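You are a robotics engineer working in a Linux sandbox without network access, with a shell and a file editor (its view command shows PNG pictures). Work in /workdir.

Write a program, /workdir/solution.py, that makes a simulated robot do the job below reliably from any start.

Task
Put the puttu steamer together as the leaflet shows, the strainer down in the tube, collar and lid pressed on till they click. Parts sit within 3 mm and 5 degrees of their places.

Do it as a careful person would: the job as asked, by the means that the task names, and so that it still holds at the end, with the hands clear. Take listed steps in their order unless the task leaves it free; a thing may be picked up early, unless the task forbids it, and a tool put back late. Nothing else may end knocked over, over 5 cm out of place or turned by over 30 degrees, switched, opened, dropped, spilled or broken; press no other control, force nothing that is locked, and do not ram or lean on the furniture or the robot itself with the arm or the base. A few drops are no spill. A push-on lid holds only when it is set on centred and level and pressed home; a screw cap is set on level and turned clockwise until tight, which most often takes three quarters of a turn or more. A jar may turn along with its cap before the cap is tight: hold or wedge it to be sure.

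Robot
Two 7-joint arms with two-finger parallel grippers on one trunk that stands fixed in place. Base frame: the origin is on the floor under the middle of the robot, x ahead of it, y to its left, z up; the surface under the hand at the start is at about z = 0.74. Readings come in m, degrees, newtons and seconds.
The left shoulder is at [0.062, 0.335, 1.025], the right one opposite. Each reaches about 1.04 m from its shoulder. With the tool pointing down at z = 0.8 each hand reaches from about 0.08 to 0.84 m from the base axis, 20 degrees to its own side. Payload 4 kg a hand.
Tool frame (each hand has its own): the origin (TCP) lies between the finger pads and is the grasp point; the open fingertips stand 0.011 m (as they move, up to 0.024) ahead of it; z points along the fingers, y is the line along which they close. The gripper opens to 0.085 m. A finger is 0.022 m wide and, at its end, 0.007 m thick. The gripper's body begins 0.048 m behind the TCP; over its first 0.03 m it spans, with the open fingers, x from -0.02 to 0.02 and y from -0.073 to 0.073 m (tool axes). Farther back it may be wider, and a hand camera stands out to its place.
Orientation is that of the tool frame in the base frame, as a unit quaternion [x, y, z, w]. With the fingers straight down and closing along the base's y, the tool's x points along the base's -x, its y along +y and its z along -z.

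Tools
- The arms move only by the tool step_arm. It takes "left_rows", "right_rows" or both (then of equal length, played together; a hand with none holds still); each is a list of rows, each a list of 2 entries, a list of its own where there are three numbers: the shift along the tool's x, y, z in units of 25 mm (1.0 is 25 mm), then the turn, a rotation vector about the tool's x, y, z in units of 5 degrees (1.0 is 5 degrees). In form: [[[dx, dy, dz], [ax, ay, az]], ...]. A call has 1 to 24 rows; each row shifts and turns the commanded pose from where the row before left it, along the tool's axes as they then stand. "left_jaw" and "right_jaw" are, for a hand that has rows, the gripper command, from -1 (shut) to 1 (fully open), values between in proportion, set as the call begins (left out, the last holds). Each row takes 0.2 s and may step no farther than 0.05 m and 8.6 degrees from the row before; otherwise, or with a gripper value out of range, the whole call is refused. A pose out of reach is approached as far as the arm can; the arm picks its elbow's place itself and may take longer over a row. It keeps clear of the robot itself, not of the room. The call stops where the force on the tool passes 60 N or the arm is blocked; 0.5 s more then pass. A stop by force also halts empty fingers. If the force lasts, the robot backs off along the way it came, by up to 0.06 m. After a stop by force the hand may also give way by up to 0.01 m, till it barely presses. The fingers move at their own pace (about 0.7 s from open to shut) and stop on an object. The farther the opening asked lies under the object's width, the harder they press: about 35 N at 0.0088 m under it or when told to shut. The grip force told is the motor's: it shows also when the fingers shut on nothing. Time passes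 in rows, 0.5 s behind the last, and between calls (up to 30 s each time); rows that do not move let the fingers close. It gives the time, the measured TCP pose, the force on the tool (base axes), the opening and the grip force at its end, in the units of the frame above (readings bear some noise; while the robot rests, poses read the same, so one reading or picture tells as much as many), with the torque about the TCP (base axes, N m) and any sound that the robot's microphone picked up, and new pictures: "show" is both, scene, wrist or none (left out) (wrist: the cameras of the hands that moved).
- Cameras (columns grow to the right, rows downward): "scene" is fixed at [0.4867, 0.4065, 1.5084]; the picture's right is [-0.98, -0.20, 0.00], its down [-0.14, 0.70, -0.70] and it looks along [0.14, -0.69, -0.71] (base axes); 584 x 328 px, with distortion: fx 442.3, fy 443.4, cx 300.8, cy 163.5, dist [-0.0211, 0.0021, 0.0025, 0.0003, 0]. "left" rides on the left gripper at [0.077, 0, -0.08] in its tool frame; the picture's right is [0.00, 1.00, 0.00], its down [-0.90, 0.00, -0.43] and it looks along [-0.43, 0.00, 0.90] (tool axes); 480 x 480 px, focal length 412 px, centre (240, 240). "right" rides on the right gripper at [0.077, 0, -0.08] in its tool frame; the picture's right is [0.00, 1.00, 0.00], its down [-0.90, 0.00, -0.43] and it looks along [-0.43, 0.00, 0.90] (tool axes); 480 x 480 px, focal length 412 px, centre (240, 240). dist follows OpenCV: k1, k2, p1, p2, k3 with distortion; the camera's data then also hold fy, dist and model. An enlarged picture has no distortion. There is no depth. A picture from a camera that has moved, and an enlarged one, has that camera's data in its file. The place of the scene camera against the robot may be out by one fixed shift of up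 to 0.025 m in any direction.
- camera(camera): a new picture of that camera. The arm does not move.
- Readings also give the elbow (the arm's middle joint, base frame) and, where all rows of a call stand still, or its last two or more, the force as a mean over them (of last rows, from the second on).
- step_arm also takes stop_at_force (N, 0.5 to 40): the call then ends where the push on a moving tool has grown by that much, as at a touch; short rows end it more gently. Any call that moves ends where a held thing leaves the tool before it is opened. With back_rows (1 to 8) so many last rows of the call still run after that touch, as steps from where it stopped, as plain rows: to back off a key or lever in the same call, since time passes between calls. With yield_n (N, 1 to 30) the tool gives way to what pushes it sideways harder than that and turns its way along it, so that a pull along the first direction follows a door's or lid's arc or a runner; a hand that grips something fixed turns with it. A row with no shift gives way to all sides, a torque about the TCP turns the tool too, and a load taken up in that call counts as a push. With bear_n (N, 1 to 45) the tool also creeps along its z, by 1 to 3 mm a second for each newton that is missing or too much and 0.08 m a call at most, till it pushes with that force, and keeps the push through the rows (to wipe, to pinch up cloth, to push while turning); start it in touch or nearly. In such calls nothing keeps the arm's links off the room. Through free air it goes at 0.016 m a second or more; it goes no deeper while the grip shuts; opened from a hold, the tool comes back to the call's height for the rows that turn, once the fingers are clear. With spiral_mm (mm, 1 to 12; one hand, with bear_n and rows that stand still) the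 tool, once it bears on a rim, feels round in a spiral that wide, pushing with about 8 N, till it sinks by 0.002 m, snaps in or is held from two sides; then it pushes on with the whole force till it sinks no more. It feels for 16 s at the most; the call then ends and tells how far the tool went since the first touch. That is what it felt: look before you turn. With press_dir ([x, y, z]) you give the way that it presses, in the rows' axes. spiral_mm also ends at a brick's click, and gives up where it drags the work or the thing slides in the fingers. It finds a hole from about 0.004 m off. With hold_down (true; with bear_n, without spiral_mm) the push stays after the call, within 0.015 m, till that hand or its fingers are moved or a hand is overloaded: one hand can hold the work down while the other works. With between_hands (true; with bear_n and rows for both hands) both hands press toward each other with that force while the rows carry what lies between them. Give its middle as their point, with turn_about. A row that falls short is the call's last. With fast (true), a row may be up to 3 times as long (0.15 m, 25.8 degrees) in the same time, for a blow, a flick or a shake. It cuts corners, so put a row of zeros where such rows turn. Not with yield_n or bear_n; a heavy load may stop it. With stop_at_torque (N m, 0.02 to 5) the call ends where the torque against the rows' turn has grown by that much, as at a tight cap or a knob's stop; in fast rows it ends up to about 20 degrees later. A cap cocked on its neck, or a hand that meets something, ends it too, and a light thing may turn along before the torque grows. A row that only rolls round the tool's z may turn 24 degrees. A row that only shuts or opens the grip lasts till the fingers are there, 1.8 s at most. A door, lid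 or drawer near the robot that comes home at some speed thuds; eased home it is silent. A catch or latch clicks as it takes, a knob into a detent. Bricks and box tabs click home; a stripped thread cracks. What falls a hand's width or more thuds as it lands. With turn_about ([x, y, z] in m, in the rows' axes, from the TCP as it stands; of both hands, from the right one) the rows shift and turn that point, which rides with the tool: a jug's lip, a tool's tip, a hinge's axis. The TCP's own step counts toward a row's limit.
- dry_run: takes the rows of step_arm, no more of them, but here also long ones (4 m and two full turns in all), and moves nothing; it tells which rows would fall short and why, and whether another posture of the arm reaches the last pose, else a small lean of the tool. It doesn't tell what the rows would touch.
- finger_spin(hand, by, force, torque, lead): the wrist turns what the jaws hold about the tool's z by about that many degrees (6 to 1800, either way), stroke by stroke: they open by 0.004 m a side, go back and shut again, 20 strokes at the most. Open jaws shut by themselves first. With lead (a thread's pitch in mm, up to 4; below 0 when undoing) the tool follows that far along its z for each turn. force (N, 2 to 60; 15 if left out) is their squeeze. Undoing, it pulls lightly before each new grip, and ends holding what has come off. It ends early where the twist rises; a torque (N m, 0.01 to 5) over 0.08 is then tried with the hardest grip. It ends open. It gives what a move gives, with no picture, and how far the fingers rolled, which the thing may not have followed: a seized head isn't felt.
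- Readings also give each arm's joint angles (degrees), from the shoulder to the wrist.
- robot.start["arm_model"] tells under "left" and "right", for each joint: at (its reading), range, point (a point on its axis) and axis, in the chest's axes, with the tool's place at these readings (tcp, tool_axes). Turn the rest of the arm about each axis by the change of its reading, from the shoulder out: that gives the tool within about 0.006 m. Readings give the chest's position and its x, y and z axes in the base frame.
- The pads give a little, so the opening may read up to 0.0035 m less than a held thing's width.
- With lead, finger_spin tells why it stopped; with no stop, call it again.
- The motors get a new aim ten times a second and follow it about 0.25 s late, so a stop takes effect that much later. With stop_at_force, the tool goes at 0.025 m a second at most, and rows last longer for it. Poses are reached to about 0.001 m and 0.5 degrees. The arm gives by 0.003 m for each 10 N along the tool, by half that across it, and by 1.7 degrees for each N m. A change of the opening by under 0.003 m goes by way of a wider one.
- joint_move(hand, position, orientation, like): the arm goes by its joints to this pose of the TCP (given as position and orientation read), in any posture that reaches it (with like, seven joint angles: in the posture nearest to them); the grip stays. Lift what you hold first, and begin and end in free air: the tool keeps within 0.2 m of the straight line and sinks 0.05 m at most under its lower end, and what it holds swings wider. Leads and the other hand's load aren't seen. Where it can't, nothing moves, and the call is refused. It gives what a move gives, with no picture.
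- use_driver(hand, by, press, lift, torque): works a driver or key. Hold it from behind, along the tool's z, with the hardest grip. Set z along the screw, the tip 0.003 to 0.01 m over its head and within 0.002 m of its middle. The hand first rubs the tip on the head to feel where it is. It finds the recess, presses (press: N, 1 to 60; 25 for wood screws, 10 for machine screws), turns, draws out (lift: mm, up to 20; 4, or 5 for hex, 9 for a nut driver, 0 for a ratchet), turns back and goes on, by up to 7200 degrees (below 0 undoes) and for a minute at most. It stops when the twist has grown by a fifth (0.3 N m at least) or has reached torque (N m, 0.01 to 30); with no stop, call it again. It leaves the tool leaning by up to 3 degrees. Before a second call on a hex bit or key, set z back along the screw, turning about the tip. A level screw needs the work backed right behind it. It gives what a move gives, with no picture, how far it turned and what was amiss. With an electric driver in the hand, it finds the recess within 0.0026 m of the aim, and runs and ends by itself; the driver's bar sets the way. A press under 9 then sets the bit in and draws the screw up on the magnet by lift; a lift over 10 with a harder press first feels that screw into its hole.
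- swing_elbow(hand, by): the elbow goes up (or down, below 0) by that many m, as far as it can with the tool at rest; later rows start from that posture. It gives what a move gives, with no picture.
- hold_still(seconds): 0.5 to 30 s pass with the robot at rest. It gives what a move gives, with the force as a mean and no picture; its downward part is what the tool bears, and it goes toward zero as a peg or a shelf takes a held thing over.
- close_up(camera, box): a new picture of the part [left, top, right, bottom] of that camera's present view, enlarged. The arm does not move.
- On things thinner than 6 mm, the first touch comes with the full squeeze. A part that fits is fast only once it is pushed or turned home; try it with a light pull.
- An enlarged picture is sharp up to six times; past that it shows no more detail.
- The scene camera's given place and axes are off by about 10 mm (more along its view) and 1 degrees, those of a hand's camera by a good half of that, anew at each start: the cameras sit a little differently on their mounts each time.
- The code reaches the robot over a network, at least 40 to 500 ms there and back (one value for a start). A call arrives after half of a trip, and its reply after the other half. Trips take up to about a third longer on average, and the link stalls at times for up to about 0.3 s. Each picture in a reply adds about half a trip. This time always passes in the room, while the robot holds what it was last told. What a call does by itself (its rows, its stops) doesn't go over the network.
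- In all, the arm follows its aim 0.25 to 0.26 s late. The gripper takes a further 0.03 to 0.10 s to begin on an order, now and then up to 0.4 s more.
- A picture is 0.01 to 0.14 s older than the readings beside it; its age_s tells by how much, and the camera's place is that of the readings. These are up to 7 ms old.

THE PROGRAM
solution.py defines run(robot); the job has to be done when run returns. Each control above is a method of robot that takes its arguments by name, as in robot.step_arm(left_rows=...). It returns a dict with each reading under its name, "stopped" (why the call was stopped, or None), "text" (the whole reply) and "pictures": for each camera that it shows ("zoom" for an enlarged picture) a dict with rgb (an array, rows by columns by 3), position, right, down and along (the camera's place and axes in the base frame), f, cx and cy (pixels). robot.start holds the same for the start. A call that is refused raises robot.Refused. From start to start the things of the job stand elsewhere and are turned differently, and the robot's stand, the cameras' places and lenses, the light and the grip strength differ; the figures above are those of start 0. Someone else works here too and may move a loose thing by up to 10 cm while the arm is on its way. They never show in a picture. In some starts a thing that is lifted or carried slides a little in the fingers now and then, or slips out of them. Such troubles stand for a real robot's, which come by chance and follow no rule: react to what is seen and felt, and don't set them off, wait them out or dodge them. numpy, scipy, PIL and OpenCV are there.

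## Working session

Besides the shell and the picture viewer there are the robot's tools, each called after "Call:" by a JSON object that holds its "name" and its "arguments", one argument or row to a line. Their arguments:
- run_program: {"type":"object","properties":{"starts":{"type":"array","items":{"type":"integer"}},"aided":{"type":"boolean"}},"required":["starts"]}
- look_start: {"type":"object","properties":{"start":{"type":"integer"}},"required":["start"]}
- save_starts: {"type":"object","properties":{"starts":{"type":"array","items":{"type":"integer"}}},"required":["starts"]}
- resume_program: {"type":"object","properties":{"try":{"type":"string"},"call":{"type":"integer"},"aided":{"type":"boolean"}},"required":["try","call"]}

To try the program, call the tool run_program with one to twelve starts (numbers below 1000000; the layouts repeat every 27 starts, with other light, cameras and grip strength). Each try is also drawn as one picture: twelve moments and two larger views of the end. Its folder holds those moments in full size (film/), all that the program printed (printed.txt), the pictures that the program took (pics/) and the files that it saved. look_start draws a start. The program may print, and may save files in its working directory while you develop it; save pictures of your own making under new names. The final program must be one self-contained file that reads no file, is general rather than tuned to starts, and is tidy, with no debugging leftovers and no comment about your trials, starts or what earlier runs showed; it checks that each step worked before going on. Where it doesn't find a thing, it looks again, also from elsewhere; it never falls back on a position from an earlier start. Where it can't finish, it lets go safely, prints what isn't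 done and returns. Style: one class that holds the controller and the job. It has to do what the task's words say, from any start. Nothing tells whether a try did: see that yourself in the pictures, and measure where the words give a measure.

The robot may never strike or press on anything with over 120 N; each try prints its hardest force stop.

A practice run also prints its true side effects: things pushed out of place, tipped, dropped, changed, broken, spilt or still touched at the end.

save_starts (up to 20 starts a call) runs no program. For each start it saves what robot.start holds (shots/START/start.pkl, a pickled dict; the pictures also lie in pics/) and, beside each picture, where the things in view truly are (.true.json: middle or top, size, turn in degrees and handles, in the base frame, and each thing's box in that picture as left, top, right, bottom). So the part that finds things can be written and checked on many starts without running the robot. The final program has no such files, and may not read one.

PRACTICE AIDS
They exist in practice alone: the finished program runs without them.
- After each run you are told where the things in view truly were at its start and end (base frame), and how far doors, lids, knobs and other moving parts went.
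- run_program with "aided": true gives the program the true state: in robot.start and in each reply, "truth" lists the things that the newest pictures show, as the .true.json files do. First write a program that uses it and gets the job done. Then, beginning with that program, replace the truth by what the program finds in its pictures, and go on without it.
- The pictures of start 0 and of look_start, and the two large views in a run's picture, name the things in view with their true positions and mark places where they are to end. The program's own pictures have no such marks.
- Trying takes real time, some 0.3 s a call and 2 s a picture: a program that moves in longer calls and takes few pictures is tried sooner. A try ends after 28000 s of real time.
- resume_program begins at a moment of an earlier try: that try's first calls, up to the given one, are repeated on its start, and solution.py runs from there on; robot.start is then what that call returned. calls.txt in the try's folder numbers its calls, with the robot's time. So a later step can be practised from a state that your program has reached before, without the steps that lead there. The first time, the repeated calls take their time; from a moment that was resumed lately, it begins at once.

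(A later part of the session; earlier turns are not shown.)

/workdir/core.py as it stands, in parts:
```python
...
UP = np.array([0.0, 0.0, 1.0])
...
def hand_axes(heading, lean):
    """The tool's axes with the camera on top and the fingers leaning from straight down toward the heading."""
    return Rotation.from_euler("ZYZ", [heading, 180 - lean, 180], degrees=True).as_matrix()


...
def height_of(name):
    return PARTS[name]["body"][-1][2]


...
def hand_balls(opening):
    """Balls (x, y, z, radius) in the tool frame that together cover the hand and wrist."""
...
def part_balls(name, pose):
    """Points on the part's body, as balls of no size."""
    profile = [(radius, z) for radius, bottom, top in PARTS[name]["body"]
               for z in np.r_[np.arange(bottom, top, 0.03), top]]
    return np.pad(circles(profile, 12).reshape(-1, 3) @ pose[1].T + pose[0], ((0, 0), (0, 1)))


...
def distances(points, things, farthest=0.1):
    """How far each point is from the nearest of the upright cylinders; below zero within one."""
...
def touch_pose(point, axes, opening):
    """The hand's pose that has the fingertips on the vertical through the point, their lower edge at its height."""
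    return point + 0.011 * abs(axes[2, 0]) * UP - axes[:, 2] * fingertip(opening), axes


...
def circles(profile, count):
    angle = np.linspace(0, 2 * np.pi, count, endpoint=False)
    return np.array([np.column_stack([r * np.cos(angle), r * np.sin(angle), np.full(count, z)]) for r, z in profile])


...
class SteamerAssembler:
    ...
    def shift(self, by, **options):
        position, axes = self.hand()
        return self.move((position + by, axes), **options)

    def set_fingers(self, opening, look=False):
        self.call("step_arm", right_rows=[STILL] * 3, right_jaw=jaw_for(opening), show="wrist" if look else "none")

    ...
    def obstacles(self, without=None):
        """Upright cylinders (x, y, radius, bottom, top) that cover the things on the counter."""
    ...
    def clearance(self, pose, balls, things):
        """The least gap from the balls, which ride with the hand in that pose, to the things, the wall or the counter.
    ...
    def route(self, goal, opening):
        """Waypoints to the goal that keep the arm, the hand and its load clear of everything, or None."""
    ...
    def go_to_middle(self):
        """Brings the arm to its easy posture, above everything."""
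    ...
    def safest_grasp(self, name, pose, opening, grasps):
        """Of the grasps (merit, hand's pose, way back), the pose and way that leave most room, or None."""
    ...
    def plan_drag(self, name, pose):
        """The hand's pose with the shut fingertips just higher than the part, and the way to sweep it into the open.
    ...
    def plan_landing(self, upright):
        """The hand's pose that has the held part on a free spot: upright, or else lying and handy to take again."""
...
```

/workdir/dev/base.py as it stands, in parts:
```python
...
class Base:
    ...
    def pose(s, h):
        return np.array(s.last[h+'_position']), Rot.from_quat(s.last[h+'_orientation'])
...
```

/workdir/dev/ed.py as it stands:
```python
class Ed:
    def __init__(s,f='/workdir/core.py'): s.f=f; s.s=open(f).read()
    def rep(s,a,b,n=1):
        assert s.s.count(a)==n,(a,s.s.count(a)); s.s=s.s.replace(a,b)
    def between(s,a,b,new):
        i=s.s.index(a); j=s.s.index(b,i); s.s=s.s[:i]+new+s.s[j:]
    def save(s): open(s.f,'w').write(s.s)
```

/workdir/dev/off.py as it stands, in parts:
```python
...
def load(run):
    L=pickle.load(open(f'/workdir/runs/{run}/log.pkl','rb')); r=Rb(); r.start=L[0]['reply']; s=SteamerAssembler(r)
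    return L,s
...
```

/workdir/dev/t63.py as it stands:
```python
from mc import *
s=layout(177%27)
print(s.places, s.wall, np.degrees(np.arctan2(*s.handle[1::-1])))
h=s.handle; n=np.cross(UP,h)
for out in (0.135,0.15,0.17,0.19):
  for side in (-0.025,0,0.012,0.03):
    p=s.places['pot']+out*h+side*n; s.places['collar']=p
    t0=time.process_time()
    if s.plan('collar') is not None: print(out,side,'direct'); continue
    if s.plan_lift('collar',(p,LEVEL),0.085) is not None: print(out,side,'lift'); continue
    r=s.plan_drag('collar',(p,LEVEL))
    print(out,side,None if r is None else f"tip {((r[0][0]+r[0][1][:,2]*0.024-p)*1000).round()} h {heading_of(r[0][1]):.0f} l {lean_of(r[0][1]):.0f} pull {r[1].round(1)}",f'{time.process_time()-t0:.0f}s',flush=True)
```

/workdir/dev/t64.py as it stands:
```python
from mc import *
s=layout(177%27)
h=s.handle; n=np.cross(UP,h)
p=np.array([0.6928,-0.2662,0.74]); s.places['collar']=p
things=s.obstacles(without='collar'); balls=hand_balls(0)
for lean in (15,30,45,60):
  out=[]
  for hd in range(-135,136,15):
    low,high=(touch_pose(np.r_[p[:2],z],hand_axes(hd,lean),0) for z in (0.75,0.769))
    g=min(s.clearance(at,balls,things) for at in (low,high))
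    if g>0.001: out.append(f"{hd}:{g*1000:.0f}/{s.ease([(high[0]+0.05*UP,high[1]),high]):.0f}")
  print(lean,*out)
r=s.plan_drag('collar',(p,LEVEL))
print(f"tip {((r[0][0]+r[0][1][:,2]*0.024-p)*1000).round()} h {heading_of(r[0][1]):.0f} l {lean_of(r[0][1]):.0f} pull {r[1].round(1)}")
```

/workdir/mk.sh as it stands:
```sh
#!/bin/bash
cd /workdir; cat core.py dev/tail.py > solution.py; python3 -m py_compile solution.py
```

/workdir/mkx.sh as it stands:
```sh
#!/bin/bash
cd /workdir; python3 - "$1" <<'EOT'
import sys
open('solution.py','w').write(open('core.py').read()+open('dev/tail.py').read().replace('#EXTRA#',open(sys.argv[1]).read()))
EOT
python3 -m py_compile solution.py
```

```bash
cd /workdir/dev; cp ../core.py core_push.py; cp core_v048.py ../core.py; cat > e67.py <<'EOT'
from ed import Ed
e=Ed()
e.between('    def plan_drag(','    def plan_landing(','''    def plan_drag(self, name, pose):
        """The hand's pose with the shut fingertips just over the part, and the way to draw it into the open.

        The rubber collar clings to the counter, so it is hooked by its hole.
        """
        things, balls, drags = self.obstacles(without=name), hand_balls(0), []
        middle, top = pose[0] + pose[1][:, 2] * height_of(name) / 2, part_balls(name, pose)[:, 2].max()
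        pulls = circles([(1, 0)], 16)[0]
        ends = np.r_[middle[:2], self.counter + 0.075] + 0.07 * pulls
        room = np.minimum(distances(ends, things), ends[:, 1] - self.wall)
        shares = (0, 0.17) if name == "collar" else (0.7,)
        within = np.vstack([part_balls(name, (pose[0] - middle, pose[1] * (share, share, 1))) for share in shares])
        offsets = np.unique(within[:, :2].round(2), axis=0)
        for offset, heading, lean in product(offsets, range(-135, 136, 15), range(0, 61, 15)):
            low, high = (touch_pose(np.r_[middle[:2] + offset, z], hand_axes(heading, lean), 0)
                         for z in (self.counter + 0.01, top + 0.005))
            if all(self.clearance(at, balls, things) > 0.001 for at in (low, high)):
                merit = -500 * np.linalg.norm(offset) - 0.04 * abs(heading)
                drags += [(merit + 500 * room[i], high, pulls[i]) for i in np.argsort(-room)[:10]]
        return self.safest_grasp(name, pose, 0, drags)

''')
e.save()
EOT
python3 e67.py; OMP_NUM_THREADS=1 timeout 500 python3 t64.py | tail -1;  OMP_NUM_THREADS=1 timeout 500 python3 t63.py; cd ..; ./mk.sh
```

```text
tip [-10.   0.  34.] h 30 l 30 pull [ 0.7 -0.7  0. ]
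{'pot': array([ 0.56, -0.16,  0.74]), 'tube': array([ 0.63, -0.02,  0.74]), 'strainer': array([ 0.4 , -0.04,  0.74]), 'collar': array([ 0.67, -0.36,  0.74]), 'lid': array([ 0.44, -0.4 ,  0.74])} -0.48799999999999993 -35.0
0.135 -0.025 tip [  0. -10.  32.] h 60 l 15 pull [-0.7 -0.7  0. ] 2s
0.135 0 tip [  0. -10.  34.] h 45 l 30 pull [-0.9 -0.4  0. ] 3s
0.135 0.012 tip [ 0. 10. 32.] h -120 l 15 pull [0. 1. 0.] 4s
0.135 0.03 tip [ 0. 10. 32.] h -105 l 15 pull [0. 1. 0.] 5s
0.15 -0.025 direct
0.15 0 tip [  0. -10.  34.] h 45 l 30 pull [-0.9 -0.4  0. ] 3s
0.15 0.012 tip [ 0. 10. 34.] h -90 l 30 pull [0. 1. 0.] 4s
0.15 0.03 tip [ 0. 10. 32.] h -90 l 15 pull [0. 1. 0.] 6s
0.17 -0.025 direct
0.17 0 None 4s
0.17 0.012 None 5s
0.17 0.03 tip [ 0. 10. 32.] h -105 l 15 pull [-0.4  0.9  0. ] 7s
0.19 -0.025 direct
0.19 0 tip [10.  0. 32.] h 120 l 15 pull [-0.7 -0.7  0. ] 5s
0.19 0.012 None 7s
0.19 0.03 tip [ 0. 10. 34.] h -75 l 30 pull [0. 1. 0.] 9s
```

Call:
{"name": "run_program", "arguments": {
  "starts": [177]
}}

```text
start 177: the program ran to its end; ended at 242 s after 94 calls; force stops 0; side effects: none; picture: runs/049_start177/film.png
truly, at the start (base frame, m): round-bellied steamer pot middle [0.602, -0.181, 0.795], turned -90.0 degrees; steamer tube middle [0.631, -0.024, 0.817], turned 166.0 degrees; long-stemmed strainer middle [0.398, -0.036, 0.801], turned -149.0 degrees; red rubber collar middle [0.669, -0.359, 0.752], turned -61.0 degrees; black-knobbed steamer lid middle [0.44, -0.396, 0.759], turned 63.0 degrees; brass ball stem middle [0.574, 0.068, 0.779], turned 90.0 degrees; flat brass ring middle [0.554, 0.158, 0.747], turned -90.0 degrees; tall vase stem middle [0.594, 0.248, 0.785], turned 90.0 degrees; cotton wick middle [0.699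, 0.076, 0.761], turned -129.0 degrees
truly, at the end (base frame, m): round-bellied steamer pot middle [0.6, -0.181, 0.795], turned -90.0 degrees; steamer tube middle [0.56, -0.162, 0.922], turned -176.0 degrees; long-stemmed strainer middle [0.559, -0.161, 0.927], turned -131.0 degrees; red rubber collar middle [0.56, -0.162, 0.85], turned -18.0 degrees; black-knobbed steamer lid middle [0.56, -0.162, 1.005], turned 111.0 degrees; pointed brass finial middle [0.529, 0.343, 0.772], turned 90.0 degrees; tall vase stem middle [0.594, 0.248, 0.785], turned 90.0 degrees; brass lamp foot middle [0.654, 0.373, 0.778], turned 90.0 degrees; flat brass ring middle [0.554, 0.158, 0.747], turned -90.0 degrees; cotton wick middle [0.699, 0.22, 0.761], turned 90.0 degrees; cotton wick middle [0.699, 0.172, 0.761], turned 137.0 degrees; brass ball stem middle [0.574, 0.068, 0.779], turned 90.0 degrees; cotton wick middle [0.749, 0.22, 0.761], turned -82.0 degrees
```

```bash
cd /workdir; grep -n "plan\|drag\|PRINT\|search_counter\|locate collar" runs/049_start177/dev.txt | head -30 | cut -c1-200; sed -n 60,74p runs/049_start177/dev.txt | cut -c1-200
```

```text
48:     plan collar heading 0 lean 10 slant 0 set 18 
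54:     locate collar off 0.3 foot [ 669.1 -358.7  739.8] tilt 0.0 
56:     locate collar None 
57:     plan collar heading 0 lean 10 slant 0 set 18 
61:     locate collar off 94.2 foot [ 581.2 -324.8  739.8] tilt 0.0 
62:     plan collar heading -15 lean 10 slant 0 set 18 
66:     locate collar off 0.2 foot [ 581.1 -324.6  739.8] tilt 0.0 
68:     locate collar off 0.3 foot [ 581.1 -324.8  739.8] tilt 0.0 
70:     locate collar off 0.2 foot [ 580.9 -324.9  739.8] tilt 0.0 
96:     plan tube heading 0 lean 10 slant 0 set 18 
116:     locate collar off 0.1 foot [ 560.6 -162.4  837.7] tilt 0.0 
131:     plan strainer heading 0 lean 10 slant 0 set 18 
165:     plan lid heading -30 lean 10 slant 0 set 18 
     travel q=[ 17.  48.  38.  80. -36.  54.  28.] elbow y -0.2441 
     locate collar off 94.2 foot [ 581.2 -324.8  739.8] tilt 0.0 
     plan collar heading -15 lean 10 slant 0 set 18 
     route [ 669 -359  852] [ 625 -342  852] [ 580 -325  852] [ 580 -325  852] 
[25] t=86.2  rows=8 jaw=1.0 p=[ 580.7 -324.2  855.2] F=[ 0.1  0.1 -0.7] w=85.4 
     travel q=[ 30.  40.  45.  99. -37.  45.  15.] elbow y -0.1982 
     locate collar off 0.2 foot [ 581.1 -324.6  739.8] tilt 0.0 
[26] t=88.0  rows=4 p=[ 579.8 -324.8  792. ] F=[ 0.2  0.  -0.4] w=85.4 
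     locate collar off 0.3 foot [ 581.1 -324.8  739.8] tilt 0.0 
[27] t=90.7  rows=8 saf=4 p=[ 578.6 -322.6  766.2] F=[ 0.1  0.1 -0.3] w=85.4 
     locate collar off 0.2 foot [ 580.9 -324.9  739.8] tilt 0.0 
[28] t=92.5  rows=3 jaw=-1.0 p=[ 578.8 -322.9  766.6] F=[-0.4 -0.7  0.2] w=77.4 
[29] t=94.5  rows=6 p=[ 580.  -324.2  818. ] F=[ 0.3 -0.8  0.3] w=77.4 
     check_hold [-2.4 -0.3 25.3] foot [ 582.4 -324.7  791.5] tilt 0.1 m [98 92] sh [ 72 100] 
     route [ 580 -324  935] [ 540 -254  935] [ 499 -184  935] [ 499 -184  935] 
```

```bash
cd /workdir; cat > dev/exp12.py <<'EOT'
_init0 = SteamerAssembler.__init__
def _init(s, robot):
    if "arm_model" not in robot.start:
        robot.start["arm_model"] = _pickle.load(open("/workdir/runs/048_start177/log.pkl", "rb"))[0]["reply"]["arm_model"]
    _init0(s, robot)
SteamerAssembler.__init__ = _init
def _ready(s):
    s.shift(0.2 * UP); s.go_to_middle()
SteamerAssembler.get_ready = _ready
STEPS = ["collar"]
SteamerAssembler.settle = lambda s: None
EOT
./mkx.sh dev/exp12.py
```

```text
(no output)
```

Call:
{"name": "resume_program", "arguments": {
  "try": "048_start177",
  "call": 24
}}

```text
start 177: the program ran to its end; ended at 259 s after 64 calls; force stops 0; side effects: none; picture: runs/050_start177/film.png
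truly, at the start (base frame, m): round-bellied steamer pot middle [0.602, -0.181, 0.795], turned -90.0 degrees; steamer tube middle [0.631, -0.024, 0.817], turned 166.0 degrees; long-stemmed strainer middle [0.398, -0.036, 0.801], turned -149.0 degrees; red rubber collar middle [0.669, -0.359, 0.752], turned -61.0 degrees; black-knobbed steamer lid middle [0.44, -0.396, 0.759], turned 63.0 degrees; brass ball stem middle [0.574, 0.068, 0.779], turned 90.0 degrees; flat brass ring middle [0.554, 0.158, 0.747], turned -90.0 degrees; tall vase stem middle [0.594, 0.248, 0.785], turned 90.0 degrees; cotton wick middle [0.699, 0.076, 0.761], turned -129.0 degrees
truly, at the end (base frame, m): round-bellied steamer pot middle [0.601, -0.181, 0.795], turned -90.0 degrees; steamer tube middle [0.631, -0.024, 0.817], turned 166.0 degrees; long-stemmed strainer middle [0.398, -0.036, 0.801], turned -149.0 degrees; red rubber collar middle [0.561, -0.162, 0.85], turned -11.0 degrees; black-knobbed steamer lid middle [0.44, -0.396, 0.759], turned 63.0 degrees; pointed brass finial middle [0.529, 0.343, 0.772], turned 90.0 degrees; tall vase stem middle [0.594, 0.248, 0.785], turned 90.0 degrees; brass lamp foot middle [0.654, 0.373, 0.778], turned 90.0 degrees; flat brass ring middle [0.554, 0.158, 0.747], turned -90.0 degrees; cotton wick middle [0.699, 0.22, 0.761], turned 90.0 degrees; cotton wick middle [0.699, 0.172, 0.761], turned 137.0 degrees; brass ball stem middle [0.574, 0.068, 0.779], turned 90.0 degrees; cotton wick middle [0.749, 0.22, 0.761], turned -82.0 degrees
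```

```bash
cd /workdir; grep -v "route\|travel" runs/050_start177/dev.txt | sed -n 18,62p | cut -c1-200
```

```text
     survey mount [-0.9  3.5 -9.4] [-0.01, -0.21, -0.38] counter 0.7397 wall -0.488 handle -35
        pot foot [ 562.3 -162.6  739.7] tilt 0.0
        collar foot [ 692.5 -266.5  739.7] tilt 0.0
        tube foot [631.1 -24.2 739.7] tilt 0.0
        strainer foot [398.5 -36.4 739.7] tilt 0.0
        lid foot [ 439.3 -397.1  739.7] tilt 0.0 (21.9s)
     plan collar heading NONE lean NONE 
     plan_lift None (1.5s)
     plan_drag collar tip [ 682.5 -266.5  774.2] heading 30 lean 30 pull [ 0.7 -0.7  0. ] 
[18] t=145.4  rows=8 jaw=-1.0 p=[ 701.5 -159.3 1058.9] F=[0.1 1.9 0.3] w=0.2 
[19] t=147.8  rows=8 jaw=-1.0 p=[ 733.1 -335.2  947.5] F=[-0.6  0.7  0.8] w=0.2 
[20] t=149.8  rows=6 jaw=-1.0 p=[ 734.  -331.2  796.4] F=[0.6 1.7 0.4] w=0.2 
[21] t=154.7  rows=20 saf=3 p=[ 668.2 -271.7  797.2] F=[-1.1 -0.5  0.1] w=0.2 
[22] t=157.2  rows=9 saf=2 p=[ 672.6 -272.   780.2] F=[ 0.1 -0.8  0.6] w=0.2 STOP touch 8 
[23] t=162.6  rows=22 bear_n=3 press_dir=[-0.5, -0.0, 0.87] p=[ 732.6 -331.6  766.1] F=[-2.4  1.5  3.2] w=0.2 
[24] t=165.1  rows=9 p=[ 733.9 -330.2  835.4] F=[-0.4 -0.9 -0.7] w=0.2 
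[25] t=167.8  rows=8 p=[ 707.1 -320.6 1099.2] F=[ 1.4 -0.2  0.9] w=0.2 
[26] t=170.3  rows=8 p=[ 499.9 -249.8 1100.6] F=[ 0.  -0.4  0.7] w=0.2 
[27] t=171.3 joint_move position=[0.5, -0.25, 1.1] p=[ 500.1 -250.1 1099.8] F=[-0.1  0.4  0.2] w=0.2 
[28] t=173.3  rows=6 jaw=1.0 p=[ 498.9 -279.3 1102.5] F=[ 0.5  0.1 -0.1] w=85.3 
[29] t=175.8  rows=8 jaw=1.0 p=[ 553.4 -103.  1101.6] F=[-0.7  0.1 -0.4] w=85.3 
[30] t=177.4  rows=4 jaw=1.0 p=[ 560.5  -79.8 1101. ] F=[ 0.8  0.6 -0.4] w=85.3 
[31] t=180.0  rows=8 jaw=1.0 p=[ 606.1 -207.4 1100.9] F=[0.7 0.5 0.3] w=85.3 
[32] t=182.4  rows=8 jaw=1.0 p=[ 639.5 -299.8 1080.9] F=[-0.3 -0.6  0.4] w=85.3 
[33] t=185.0  rows=8 jaw=1.0 p=[ 473.6 -168.  1080.9] F=[0.4 0.4 0.1] w=85.3 
[34] t=186.6  rows=4 jaw=1.0 p=[ 449.1 -149.7 1080.9] F=[0.4 0.4 0.8] w=85.3 
[35] t=189.1  rows=8 jaw=1.0 p=[ 423.3 -307.6 1100.7] F=[-0.2  0.4  0.9] w=85.3 
[36] t=190.7  rows=4 jaw=1.0 p=[ 421.5 -329.4 1100.7] F=[0.2 0.1 0.1] w=85.3 
[37] t=193.2  rows=8 jaw=1.0 p=[ 436.9  -59.3 1100.7] F=[ 0.  -0.4  0.4] w=85.3 
[38] t=194.8  rows=4 jaw=1.0 p=[ 440.   -19.8 1102.1] F=[-0.2 -0.4 -0.9] w=85.3 
[39] t=198.1  rows=8 jaw=1.0 p=[ 629.1   66.3 1100.6] F=[ 0.3 -0.3 -0.1] w=85.3 
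[40] t=200.6  rows=5 jaw=1.0 p=[ 657.6   79.4 1059.3] F=[-0.7 -0.7  0.2] w=85.3 
[41] t=203.2  rows=8 jaw=1.0 p=[ 678.3 -136.8 1103.5] F=[-0.3  1.1 -1. ] w=85.3 
[42] t=204.6  rows=3 jaw=1.0 p=[ 678.4 -137.2 1103.6] F=[ 0.3 -1.4 -0.7] w=85.3 
[43] t=207.1  rows=8 jaw=1.0 p=[ 564.4 -333.1 1105.3] F=[ 0.2  0.3 -0.8] w=85.3 
[44] t=208.7  rows=4 jaw=1.0 p=[ 550.2 -359.9 1100.9] F=[ 0.4 -0.1  0.5] w=85.3 
[45] t=211.4  rows=8 jaw=1.0 p=[ 711.5 -328.8 1060.5] F=[-0.1  0.1  0.8] w=85.3 
[46] t=212.6  rows=2 jaw=1.0 p=[ 711.4 -328.5 1060.3] F=[-0.3  0.   0. ] w=85.3 
[47] t=215.5  rows=8 jaw=1.0 p=[ 699.7  -76.7 1061.5] F=[ 0.   0.  -0.9] w=85.3 
[48] t=217.1  rows=4 jaw=1.0 p=[ 698.3  -40.5 1062.1] F=[-0.5  0.  -0.3] w=85.3 
     best_state collar 11 160 [ 729.6 -322.4  751.7] [0. 0.] 0.52
     search_counter collar yaw 0 clutter 892 foot [ 729.6 -322.4  739.7] tilt 0.0 (2.9s)
     plan collar heading -30 lean 0 slant 0 set 18 (1.1s)
[49] t=223.9  rows=8 jaw=1.0 p=[ 722.6 -265.   997.8] F=[-0.3 -0.3 -0.1] w=85.3 
[50] t=226.9  rows=7 jaw=1.0 p=[ 728.6 -324.3  850.4] F=[ 0.3 -0.2  0.1] w=85.3 
```

```bash
cd /workdir/dev; cp core_v048.py ../core.py; cat > e68.py <<'EOT'
from ed import Ed
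e=Ed()
e.between('    def plan_drag(','    def plan_landing(','''    def plan_drag(self, name, pose):
        """The hand's pose with the shut fingertips just higher than the part, and the way to sweep it into the open.

        A steel part is drawn along by its top. The rubber collar clings to the counter, so it is hooked by its hole
        or else pushed from behind.
        """
        things, balls, drags = self.obstacles(without=name), hand_balls(0), []
        middle, top = pose[0] + pose[1][:, 2] * height_of(name) / 2, part_balls(name, pose)[:, 2].max()
        pulls = circles([(1, 0)], 16)[0]
        ends = np.r_[middle[:2], self.counter + 0.075] + 0.07 * pulls
        room = np.minimum(distances(ends, things), ends[:, 1] - self.wall)
        open_ways = np.argsort(-room)[:10]
        if name == "collar":
            starts = [(offset, open_ways, 1) for offset in np.r_[[(0, 0)], 0.009 * pulls[::2, :2]]]
            starts += [(-0.057 * pulls[i, :2], [i], 0.6) for i in open_ways]
        else:
            within = part_balls(name, (pose[0] - middle, pose[1] * (0.7, 0.7, 1)))
            starts = [(offset, open_ways[:8:2], 1) for offset in np.unique(within[:, :2].round(2), axis=0)]
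        for (offset, ways, share), heading, lean in product(starts, range(-135, 136, 15), range(0, 61, 15)):
            low, high = (touch_pose(np.r_[middle[:2] + offset, z], hand_axes(heading, lean), 0)
                         for z in (self.counter + 0.01, top + 0.005))
            if all(self.clearance(at, balls, things) > 0.001 for at in (low, high)):
                merit = -500 * np.linalg.norm(offset) - 0.04 * abs(heading)
                drags += [(merit + 500 * room[i], high, share * pulls[i]) for i in ways]
        return self.safest_grasp(name, pose, 0, drags)

''')
e.rep('''"""Draws a part that the fingers can't get round into the open, pressing lightly on its top."""''','''"""Sweeps a part that the fingers can't get round into the open, pressing down lightly."""''')
e.save()
EOT
python3 e68.py; OMP_NUM_THREADS=1 timeout 500 python3 t64.py | tail -1;  OMP_NUM_THREADS=1 timeout 500 python3 t63.py; cd ..; cp dev/exp12.py dev/exp13.py; cat >> dev/exp13.py <<'EOT'
_sg0 = SteamerAssembler.safest_grasp
def _sg(s, name, pose, opening, grasps):
    if opening == 0:
        grasps = [g for g in grasps if np.linalg.norm(g[2]) < 0.9]
    return _sg0(s, name, pose, opening, grasps)
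SteamerAssembler.safest_grasp = _sg
EOT
./mkx.sh dev/exp13.py
```

```text
tip [-9.  0. 34.] h 30 l 30 pull [ 0.7 -0.7  0. ]
{'pot': array([ 0.56, -0.16,  0.74]), 'tube': array([ 0.63, -0.02,  0.74]), 'strainer': array([ 0.4 , -0.04,  0.74]), 'collar': array([ 0.67, -0.36,  0.74]), 'lid': array([ 0.44, -0.4 ,  0.74])} -0.48799999999999993 -35.0
0.135 -0.025 tip [-6. -6. 32.] h 60 l 15 pull [-0.7 -0.7  0. ] 3s
0.135 0 tip [-6. -6. 34.] h 45 l 30 pull [-0.9 -0.4  0. ] 3s
0.135 0.012 tip [ 0.  9. 32.] h -120 l 15 pull [0. 1. 0.] 5s
0.135 0.03 tip [ 9.  0. 34.] h -75 l 30 pull [0.4 0.9 0. ] 6s
0.15 -0.025 direct
0.15 0 tip [-6. -6. 34.] h 45 l 30 pull [-0.9 -0.4  0. ] 4s
0.15 0.012 tip [ 0.  9. 34.] h -90 l 30 pull [0. 1. 0.] 7s
0.15 0.03 tip [-6.  6. 34.] h -75 l 30 pull [0.4 0.9 0. ] 7s
0.17 -0.025 direct
0.17 0 tip [-57.   0.  37.] h 30 l 45 pull [0.6 0.  0. ] 6s
0.17 0.012 tip [ 6.  6. 37.] h -75 l 45 pull [ 0.9 -0.4  0. ] 9s
0.17 0.03 tip [ 6.  6. 34.] h -75 l 30 pull [0. 1. 0.] 10s
0.19 -0.025 direct
0.19 0 tip [ 6. -6. 32.] h 120 l 15 pull [-0.7 -0.7  0. ] 8s
0.19 0.012 tip [ 6.  6. 37.] h -75 l 45 pull [0. 1. 0.] 12s
0.19 0.03 tip [ 0.  9. 34.] h -75 l 30 pull [0. 1. 0.] 15s
```

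Call:
{"name": "resume_program", "arguments": {
  "try": "048_start177",
  "call": 24
}}

```text
start 177: the program ran to its end; ended at 777 s after 282 calls; force stops 0; side effects: none; picture: runs/051_start177/film.png
truly, at the start (base frame, m): round-bellied steamer pot middle [0.602, -0.181, 0.795], turned -90.0 degrees; steamer tube middle [0.631, -0.024, 0.817], turned 166.0 degrees; long-stemmed strainer middle [0.398, -0.036, 0.801], turned -149.0 degrees; red rubber collar middle [0.669, -0.359, 0.752], turned -61.0 degrees; black-knobbed steamer lid middle [0.44, -0.396, 0.759], turned 63.0 degrees; brass ball stem middle [0.574, 0.068, 0.779], turned 90.0 degrees; flat brass ring middle [0.554, 0.158, 0.747], turned -90.0 degrees; tall vase stem middle [0.594, 0.248, 0.785], turned 90.0 degrees; cotton wick middle [0.699, 0.076, 0.761], turned -129.0 degrees
truly, at the end (base frame, m): round-bellied steamer pot middle [0.602, -0.181, 0.795], turned -90.0 degrees; steamer tube middle [0.631, -0.024, 0.817], turned 166.0 degrees; long-stemmed strainer middle [0.398, -0.036, 0.801], turned -149.0 degrees; red rubber collar middle [0.693, -0.266, 0.752], turned -72.0 degrees; black-knobbed steamer lid middle [0.44, -0.396, 0.759], turned 63.0 degrees; pointed brass finial middle [0.529, 0.343, 0.772], turned 90.0 degrees; tall vase stem middle [0.594, 0.248, 0.785], turned 90.0 degrees; brass bell collar middle [0.544, 0.503, 0.75], turned -90.0 degrees; brass lamp foot middle [0.654, 0.373, 0.778], turned 90.0 degrees; flat brass ring middle [0.554, 0.158, 0.747], turned -90.0 degrees; cotton wick middle [0.699, 0.22, 0.761], turned 90.0 degrees; cotton wick middle [0.699, 0.172, 0.761], turned 137.0 degrees; brass ball stem middle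 [0.574, 0.068, 0.779], turned 90.0 degrees; cotton wick middle [0.749, 0.22, 0.761], turned -82.0 degrees
the arm has no free way
the arm has no free way
the arm has no free way
the arm has no free way
the arm has no free way
the arm has no free way
the arm has no free way
the arm has no free way
the arm has no free way
the arm has no free way
giving up on the collar
not done: collar
```

```bash
cd /workdir; sed -n 46,70p runs/051_start177/dev.txt | cut -c1-200; grep -n "plan_drag\|PRINT" runs/051_start177/dev.txt | head
```

```text
     plan collar heading NONE lean NONE 
     plan_lift None (1.3s)
     plan_drag collar tip [ 635.3 -266.4  776.4] heading 30 lean 45 pull [0.6 0.  0. ] 
     route None 
     route [ 658   82 1100] [ 579  -84 1100] [ 500 -250 1100] [ 500 -250 1100] 
[18] t=144.3  rows=8 p=[ 564.7 -116.8 1101.1] F=[0.9 1.9 1.1] w=85.4 
[19] t=146.1  rows=5 p=[ 499.8 -249.9 1101.9] F=[-0.9 -0.3  0.7] w=85.4 
[20] t=147.8 joint_move position=[0.5, -0.25, 1.1] p=[ 500.3 -249.9 1099.7] F=[-0.2 -0.4 -0.6] w=85.4 
     route None 
PRINT the arm has no free way
     route [ 501 -250 1099] [ 531 -207 1099] [ 561 -163 1099] [ 561 -163  925] 
[21] t=150.3  rows=8 jaw=1.0 p=[ 559.6 -162.4  993.7] F=[ 0.9 -0.7 -0.3] w=85.4 
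[22] t=151.9  rows=4 jaw=1.0 p=[ 561.7 -162.7  925.3] F=[0.4 0.4 0.4] w=85.4 
     travel q=[ 39.  31.  31.  92. -21.  52.  17.] elbow y -0.1966 
     inspect collar None clicks 0 m [ 6 -6] sh [100 100] 
     route [ 562 -163 1100] [ 531 -206 1100] [ 500 -250 1100] [ 500 -250 1100] 
[23] t=154.6  rows=8 p=[ 514.2 -228.8 1103.1] F=[-0.2  0.   0.9] w=85.4 
[24] t=155.7  rows=2 p=[ 498.3 -251.1 1101.6] F=[0.  1.1 0. ] w=85.4 
[25] t=156.8 joint_move position=[0.5, -0.25, 1.1] p=[ 499.7 -250.6 1099.9] F=[ 0.2 -0.7 -0.2] w=85.4 
     route [ 500 -251 1100] [ 500 -265 1100] [ 500 -280 1100] [ 500 -280 1100] 
     route [ 500 -251 1100] [ 500 -265 1100] [ 500 -280 1100] [ 500 -280 1100] 
[26] t=158.8  rows=6 jaw=1.0 p=[ 500.2 -279.5 1101.8] F=[1.2 0.6 1.4] w=85.4 
     travel q=[43.  8. 41. 92. -4. 68. -2.] elbow y -0.2936 
     route [ 500 -280 1101] [ 530 -180 1101] [ 560  -80 1101] [ 560  -80 1100] 
     route [ 500 -280 1101] [ 530 -180 1101] [ 560  -80 1101] [ 560  -80 1100] 
48:     plan_drag collar tip [ 635.3 -266.4  776.4] heading 30 lean 45 pull [0.6 0.  0. ] 
55:PRINT the arm has no free way
123:     plan_drag collar tip [ 635.3 -265.5  776.4] heading 30 lean 45 pull [0.6 0.  0. ] 
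130:PRINT the arm has no free way
198:     plan_drag collar tip [ 635.3 -265.9  776.4] heading 30 lean 45 pull [0.6 0.  0. ] 
205:PRINT the arm has no free way
273:     plan_drag collar tip [ 635.2 -265.5  776.4] heading 30 lean 45 pull [0.6 0.  0. ] 
280:PRINT the arm has no free way
348:     plan_drag collar tip [ 635.5 -265.6  776.4] heading 30 lean 45 pull [0.6 0.  0. ] 
355:PRINT the arm has no free way
```

```bash
cd /workdir/dev; cat > e69.py <<'EOT'
from ed import Ed
e=Ed()
e.rep('''        widest = max(self.now["right_width"], opening or 0)
        waypoints = self.route(goal, widest)
        if waypoints is None:
            self.go_to_middle()
            waypoints = self.route(goal, widest)
''','''        waypoints = self.route(goal, max(self.now["right_width"], opening or 0))
        if waypoints is None:
            self.go_to_middle()
            if opening is not None:
                self.set_fingers(opening)
            waypoints = self.route(goal, self.now["right_width"])
''')
e.save()
EOT
python3 e69.py; cd ..; ./mkx.sh dev/exp13.py
```

```text
(no output)
```

Call:
{"name": "resume_program", "arguments": {
  "try": "048_start177",
  "call": 24
}}

```text
start 177: the program ran to its end; ended at 350 s after 100 calls; force stops 0; side effects: none; picture: runs/052_start177/film.png
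truly, at the start (base frame, m): round-bellied steamer pot middle [0.602, -0.181, 0.795], turned -90.0 degrees; steamer tube middle [0.631, -0.024, 0.817], turned 166.0 degrees; long-stemmed strainer middle [0.398, -0.036, 0.801], turned -149.0 degrees; red rubber collar middle [0.669, -0.359, 0.752], turned -61.0 degrees; black-knobbed steamer lid middle [0.44, -0.396, 0.759], turned 63.0 degrees; brass ball stem middle [0.574, 0.068, 0.779], turned 90.0 degrees; flat brass ring middle [0.554, 0.158, 0.747], turned -90.0 degrees; tall vase stem middle [0.594, 0.248, 0.785], turned 90.0 degrees; cotton wick middle [0.699, 0.076, 0.761], turned -129.0 degrees
truly, at the end (base frame, m): round-bellied steamer pot middle [0.602, -0.179, 0.795], turned -88.0 degrees; steamer tube middle [0.631, -0.024, 0.817], turned 166.0 degrees; long-stemmed strainer middle [0.398, -0.036, 0.801], turned -149.0 degrees; red rubber collar middle [0.562, -0.162, 0.85], turned 52.0 degrees; black-knobbed steamer lid middle [0.44, -0.396, 0.759], turned 63.0 degrees; pointed brass finial middle [0.529, 0.343, 0.772], turned 90.0 degrees; tall vase stem middle [0.594, 0.248, 0.785], turned 90.0 degrees; brass bell collar middle [0.544, 0.503, 0.75], turned -90.0 degrees; brass lamp foot middle [0.654, 0.373, 0.778], turned 90.0 degrees; flat brass ring middle [0.554, 0.158, 0.747], turned -90.0 degrees; cotton wick middle [0.699, 0.22, 0.761], turned 90.0 degrees; cotton wick middle [0.699, 0.172, 0.761], turned 137.0 degrees; brass ball stem middle [0.574, 0.068, 0.779], turned 90.0 degrees; cotton wick middle [0.749, 0.22, 0.761], turned -82.0 degrees
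```

```bash
cd /workdir; grep -v "route\|travel\|jaw=1.0" runs/052_start177/dev.txt | sed -n 12,80p | cut -c1-190
```

```text
     plan_lift None (1.6s)
     plan_drag collar tip [ 635.3 -266.5  776.5] heading 30 lean 45 pull [0.6 0.  0. ] 
[18] t=144.2  rows=8 p=[ 564.  -116.2 1101.8] F=[0.1 0.1 1.1] w=85.4 
[19] t=145.9  rows=5 p=[ 499.9 -250.  1103.9] F=[ 0.8 -0.7 -0.4] w=85.4 
[20] t=147.6 joint_move position=[0.5, -0.25, 1.1] p=[ 500.3 -249.9 1100.3] F=[ 0.6  0.  -0.1] w=85.4 
[21] t=149.9  rows=3 jaw=-1.0 p=[ 500.3 -249.8 1100.4] F=[1.7 0.4 0.1] w=0.0 
[22] t=153.5  rows=8 jaw=-1.0 p=[ 495.6 -356.6 1153.8] F=[ 0.5 -0.7 -0.5] w=0.0 
[23] t=156.2  rows=8 jaw=-1.0 p=[ 619.4 -311.4  898.3] F=[-0.1 -0.7  0. ] w=0.0 
[24] t=158.1  rows=6 jaw=-1.0 p=[ 672.3 -275.   794.9] F=[-0.3 -0.4  0.5] w=0.0 
[25] t=161.7  rows=13 saf=3 p=[ 620.6 -275.1  794. ] F=[ 0.6  0.4 -0.1] w=0.0 
[26] t=164.4  rows=9 saf=2 p=[ 618.9 -275.6  776.4] F=[ 0.6  1.4 -0.3] w=0.0 
[27] t=168.0  rows=13 bear_n=3 press_dir=[-0.71, -0.0, 0.71] p=[ 670.3 -275.2  764.7] F=[-1.6  0.4  2.6] w=0.0 
[28] t=170.8  rows=10 p=[ 670.9 -275.8  833.6] F=[-0.5  0.  -0.1] w=0.0 
[29] t=173.4  rows=8 p=[ 642.1 -267.4 1101.6] F=[-0.2  0.7  0.8] w=0.0 
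[30] t=175.4  rows=6 p=[ 499.1 -248.9 1101.2] F=[-0.1 -0.4  0.9] w=0.0 
[31] t=178.4 joint_move position=[0.5, -0.25, 1.1] p=[ 500.2 -249.7 1100.2] F=[-0.2  0.5 -0.3] w=0.0 
     best_state collar 11 160 [ 730.3 -263.4  751.7] [0. 0.] 0.50
     search_counter collar yaw 0 clutter 889 foot [ 730.3 -263.4  739.7] tilt 0.0 (3.1s)
     plan collar heading NONE lean NONE (1.1s)
     plan_lift None (4.5s)
     plan_drag collar tip [ 730.3 -320.4  768.7] heading -15 lean 0 pull [0.  0.6 0. ] (1.1s)
[53] t=237.4  rows=8 jaw=-1.0 p=[ 729.  -249.6  951.3] F=[ 0.  -1.3  0. ] w=0.2 
[54] t=239.7  rows=7 jaw=-1.0 p=[ 730.4 -272.   791.8] F=[ 0.   0.6 -0.2] w=0.2 
[55] t=243.0  rows=12 saf=3 p=[ 729.  -316.9  794.3] F=[-1.5  0.3 -0.1] w=0.2 
[56] t=245.8  rows=9 saf=2 p=[ 730.9 -320.5  774.2] F=[ 0.7 -0.2  0.4] w=0.2 
[57] t=249.3  rows=13 bear_n=3 press_dir=[-0.0, -0.0, 1.0] p=[ 731.9 -269.9  763.9] F=[ 0.4 -2.5  3.7] w=0.2 
[58] t=251.9  rows=9 p=[ 732.2 -269.4  832.6] F=[-0.1 -1.1 -0.5] w=0.2 
[59] t=254.5  rows=8 p=[ 640.6 -259.9 1072.2] F=[ 1.  -0.1 -0.9] w=0.2 
[60] t=256.3  rows=5 p=[ 499.6 -249.5 1100.9] F=[-0.4 -1.   0.6] w=0.2 
[61] t=258.2 joint_move position=[0.5, -0.25, 1.1] p=[ 499.9 -250.1 1100.1] F=[ 0.7  0.2 -0.6] w=0.2 
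     best_state collar 11 192 [ 739.4 -217.3  751.7] [0. 0.] 0.53
     search_counter collar yaw 0 clutter 898 foot [ 739.4 -217.3  739.7] tilt 0.0 (3.1s)
     plan collar heading -105 lean 5 slant 5 set 18 (1.2s)
     locate collar off 1.9 foot [ 741.1 -218.3  739.7] tilt 0.0 
[86] t=318.2  rows=4 p=[ 740.8 -215.5  795.5] F=[ 0.   0.3 -0.1] w=84.7 
     locate collar off 0.1 foot [ 741.  -218.2  739.8] tilt 0.0 
[87] t=321.4  rows=9 saf=4 p=[ 741.4 -217.7  768. ] F=[-0.1  0.3 -0.6] w=84.7 
     locate collar off 0.2 foot [ 741.1 -218.   739.7] tilt 0.0 
[88] t=323.2  rows=3 jaw=-1.0 p=[ 741.7 -217.2  768.9] F=[ 0.   0.2 -0.5] w=76.4 
[89] t=325.2  rows=6 p=[ 743.5 -212.7  818. ] F=[-0.1 -0.1  0.2] w=76.4 
     check_hold [-1.9 -0.5 27.7] foot [ 744.3 -213.5  789.1] tilt 0.1 m [98 88] sh [ 72 100] 
[90] t=327.9  rows=8 p=[ 653.5 -201.1  923.5] F=[-0.5 -0.4 -0.5] w=76.4 
[91] t=330.2  rows=8 p=[ 537.  -186.3  936.9] F=[ 0.3 -0.8  0.1] w=76.4 
[92] t=332.0  rows=5 p=[ 505.2 -182.9  936.3] F=[-0.2  0.9 -0.9] w=76.4 
     check_hold [-2.  -0.4 27.9] foot [ 505.8 -182.4  907.1] tilt 0.1 m [98 88] sh [ 72 100] 
     locate pot off 1.4 foot [ 562.4 -161.4  739.7] tilt 0.0 
[93] t=334.2  rows=6 p=[ 563.  -160.6  893.7] F=[-0.3 -0.5  0.6] w=76.4 
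     check_hold [-2.  -0.4 27.9] foot [ 563.8 -160.7  864.4] tilt 0.1 m [97 85] sh [ 72 100] 
[94] t=336.0  rows=4 p=[ 561.4 -161.3  883.8] F=[ 0.7 -0.6 -0.9] w=76.4 
     check_hold [-2.  -0.4 27.9] foot [ 562.2 -160.9  854.6] tilt 0.1 m [97 86] sh [ 72 100] 
[95] t=338.8  rows=11 saf=3 p=[ 561.5 -162.3  868.4] F=[-0.8 -0.2  0.4] w=76.4 STOP touch 8 
     check_hold [-2.  -0.3 27.8] foot [ 562.2 -162.1  839.4] tilt 0.1 m [98 88] sh [ 72 100] 
[96] t=341.6  rows=24 saf=14 p=[ 561.2 -162.1  867.2] F=[ 0.2 -0.4 -0.4] w=76.4 STOP touch 9  heard: snap
     check_hold [-1.8 -0.4 27.7] foot [ 562.1 -161.8  838.1] tilt 0.0 m [98 86] sh [ 72 100] 
     lower_in collar short 0.4 
[98] t=345.4  rows=6 p=[ 562.3 -162.4  912. ] F=[-0.1 -0.2  0.2] w=85.4 
     inspect collar d=[ 0.7  0.2 -0.7] tilt 1.7 foot [ 561.9 -161.6  837.1] tilt 0.0 clicks 1 m [98 93] sh [100 100] 
[99] t=348.2  rows=8 p=[ 550.5 -183.3 1184.3] F=[-0.4 -1.3  1. ] w=85.4 
[100] t=350.2  rows=6 p=[ 502.2 -248.3 1183.1] F=[-0.1  0.5 -0.2] w=85.4 
END {}
```

```bash
cd /workdir; cp core.py dev/core_v053.py; awk 'length>120' core.py | wc -l; python3 -m pyflakes core.py 2>&1 | head; ./mk.sh; cd dev; (OMP_NUM_THREADS=1 timeout 500 python3 mc.py 0 120 2 > a.txt & OMP_NUM_THREADS=1 timeout 500 python3 mc.py 1 120 2 > b.txt; wait); cat a.txt b.txt
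```

```text
0
python3.13: No module named pyflakes
{'ok': 60, 'resets': 0} time mean 0.6 max 3.0
{'ok': 60, 'resets': 0} time mean 0.7 max 3.0
```

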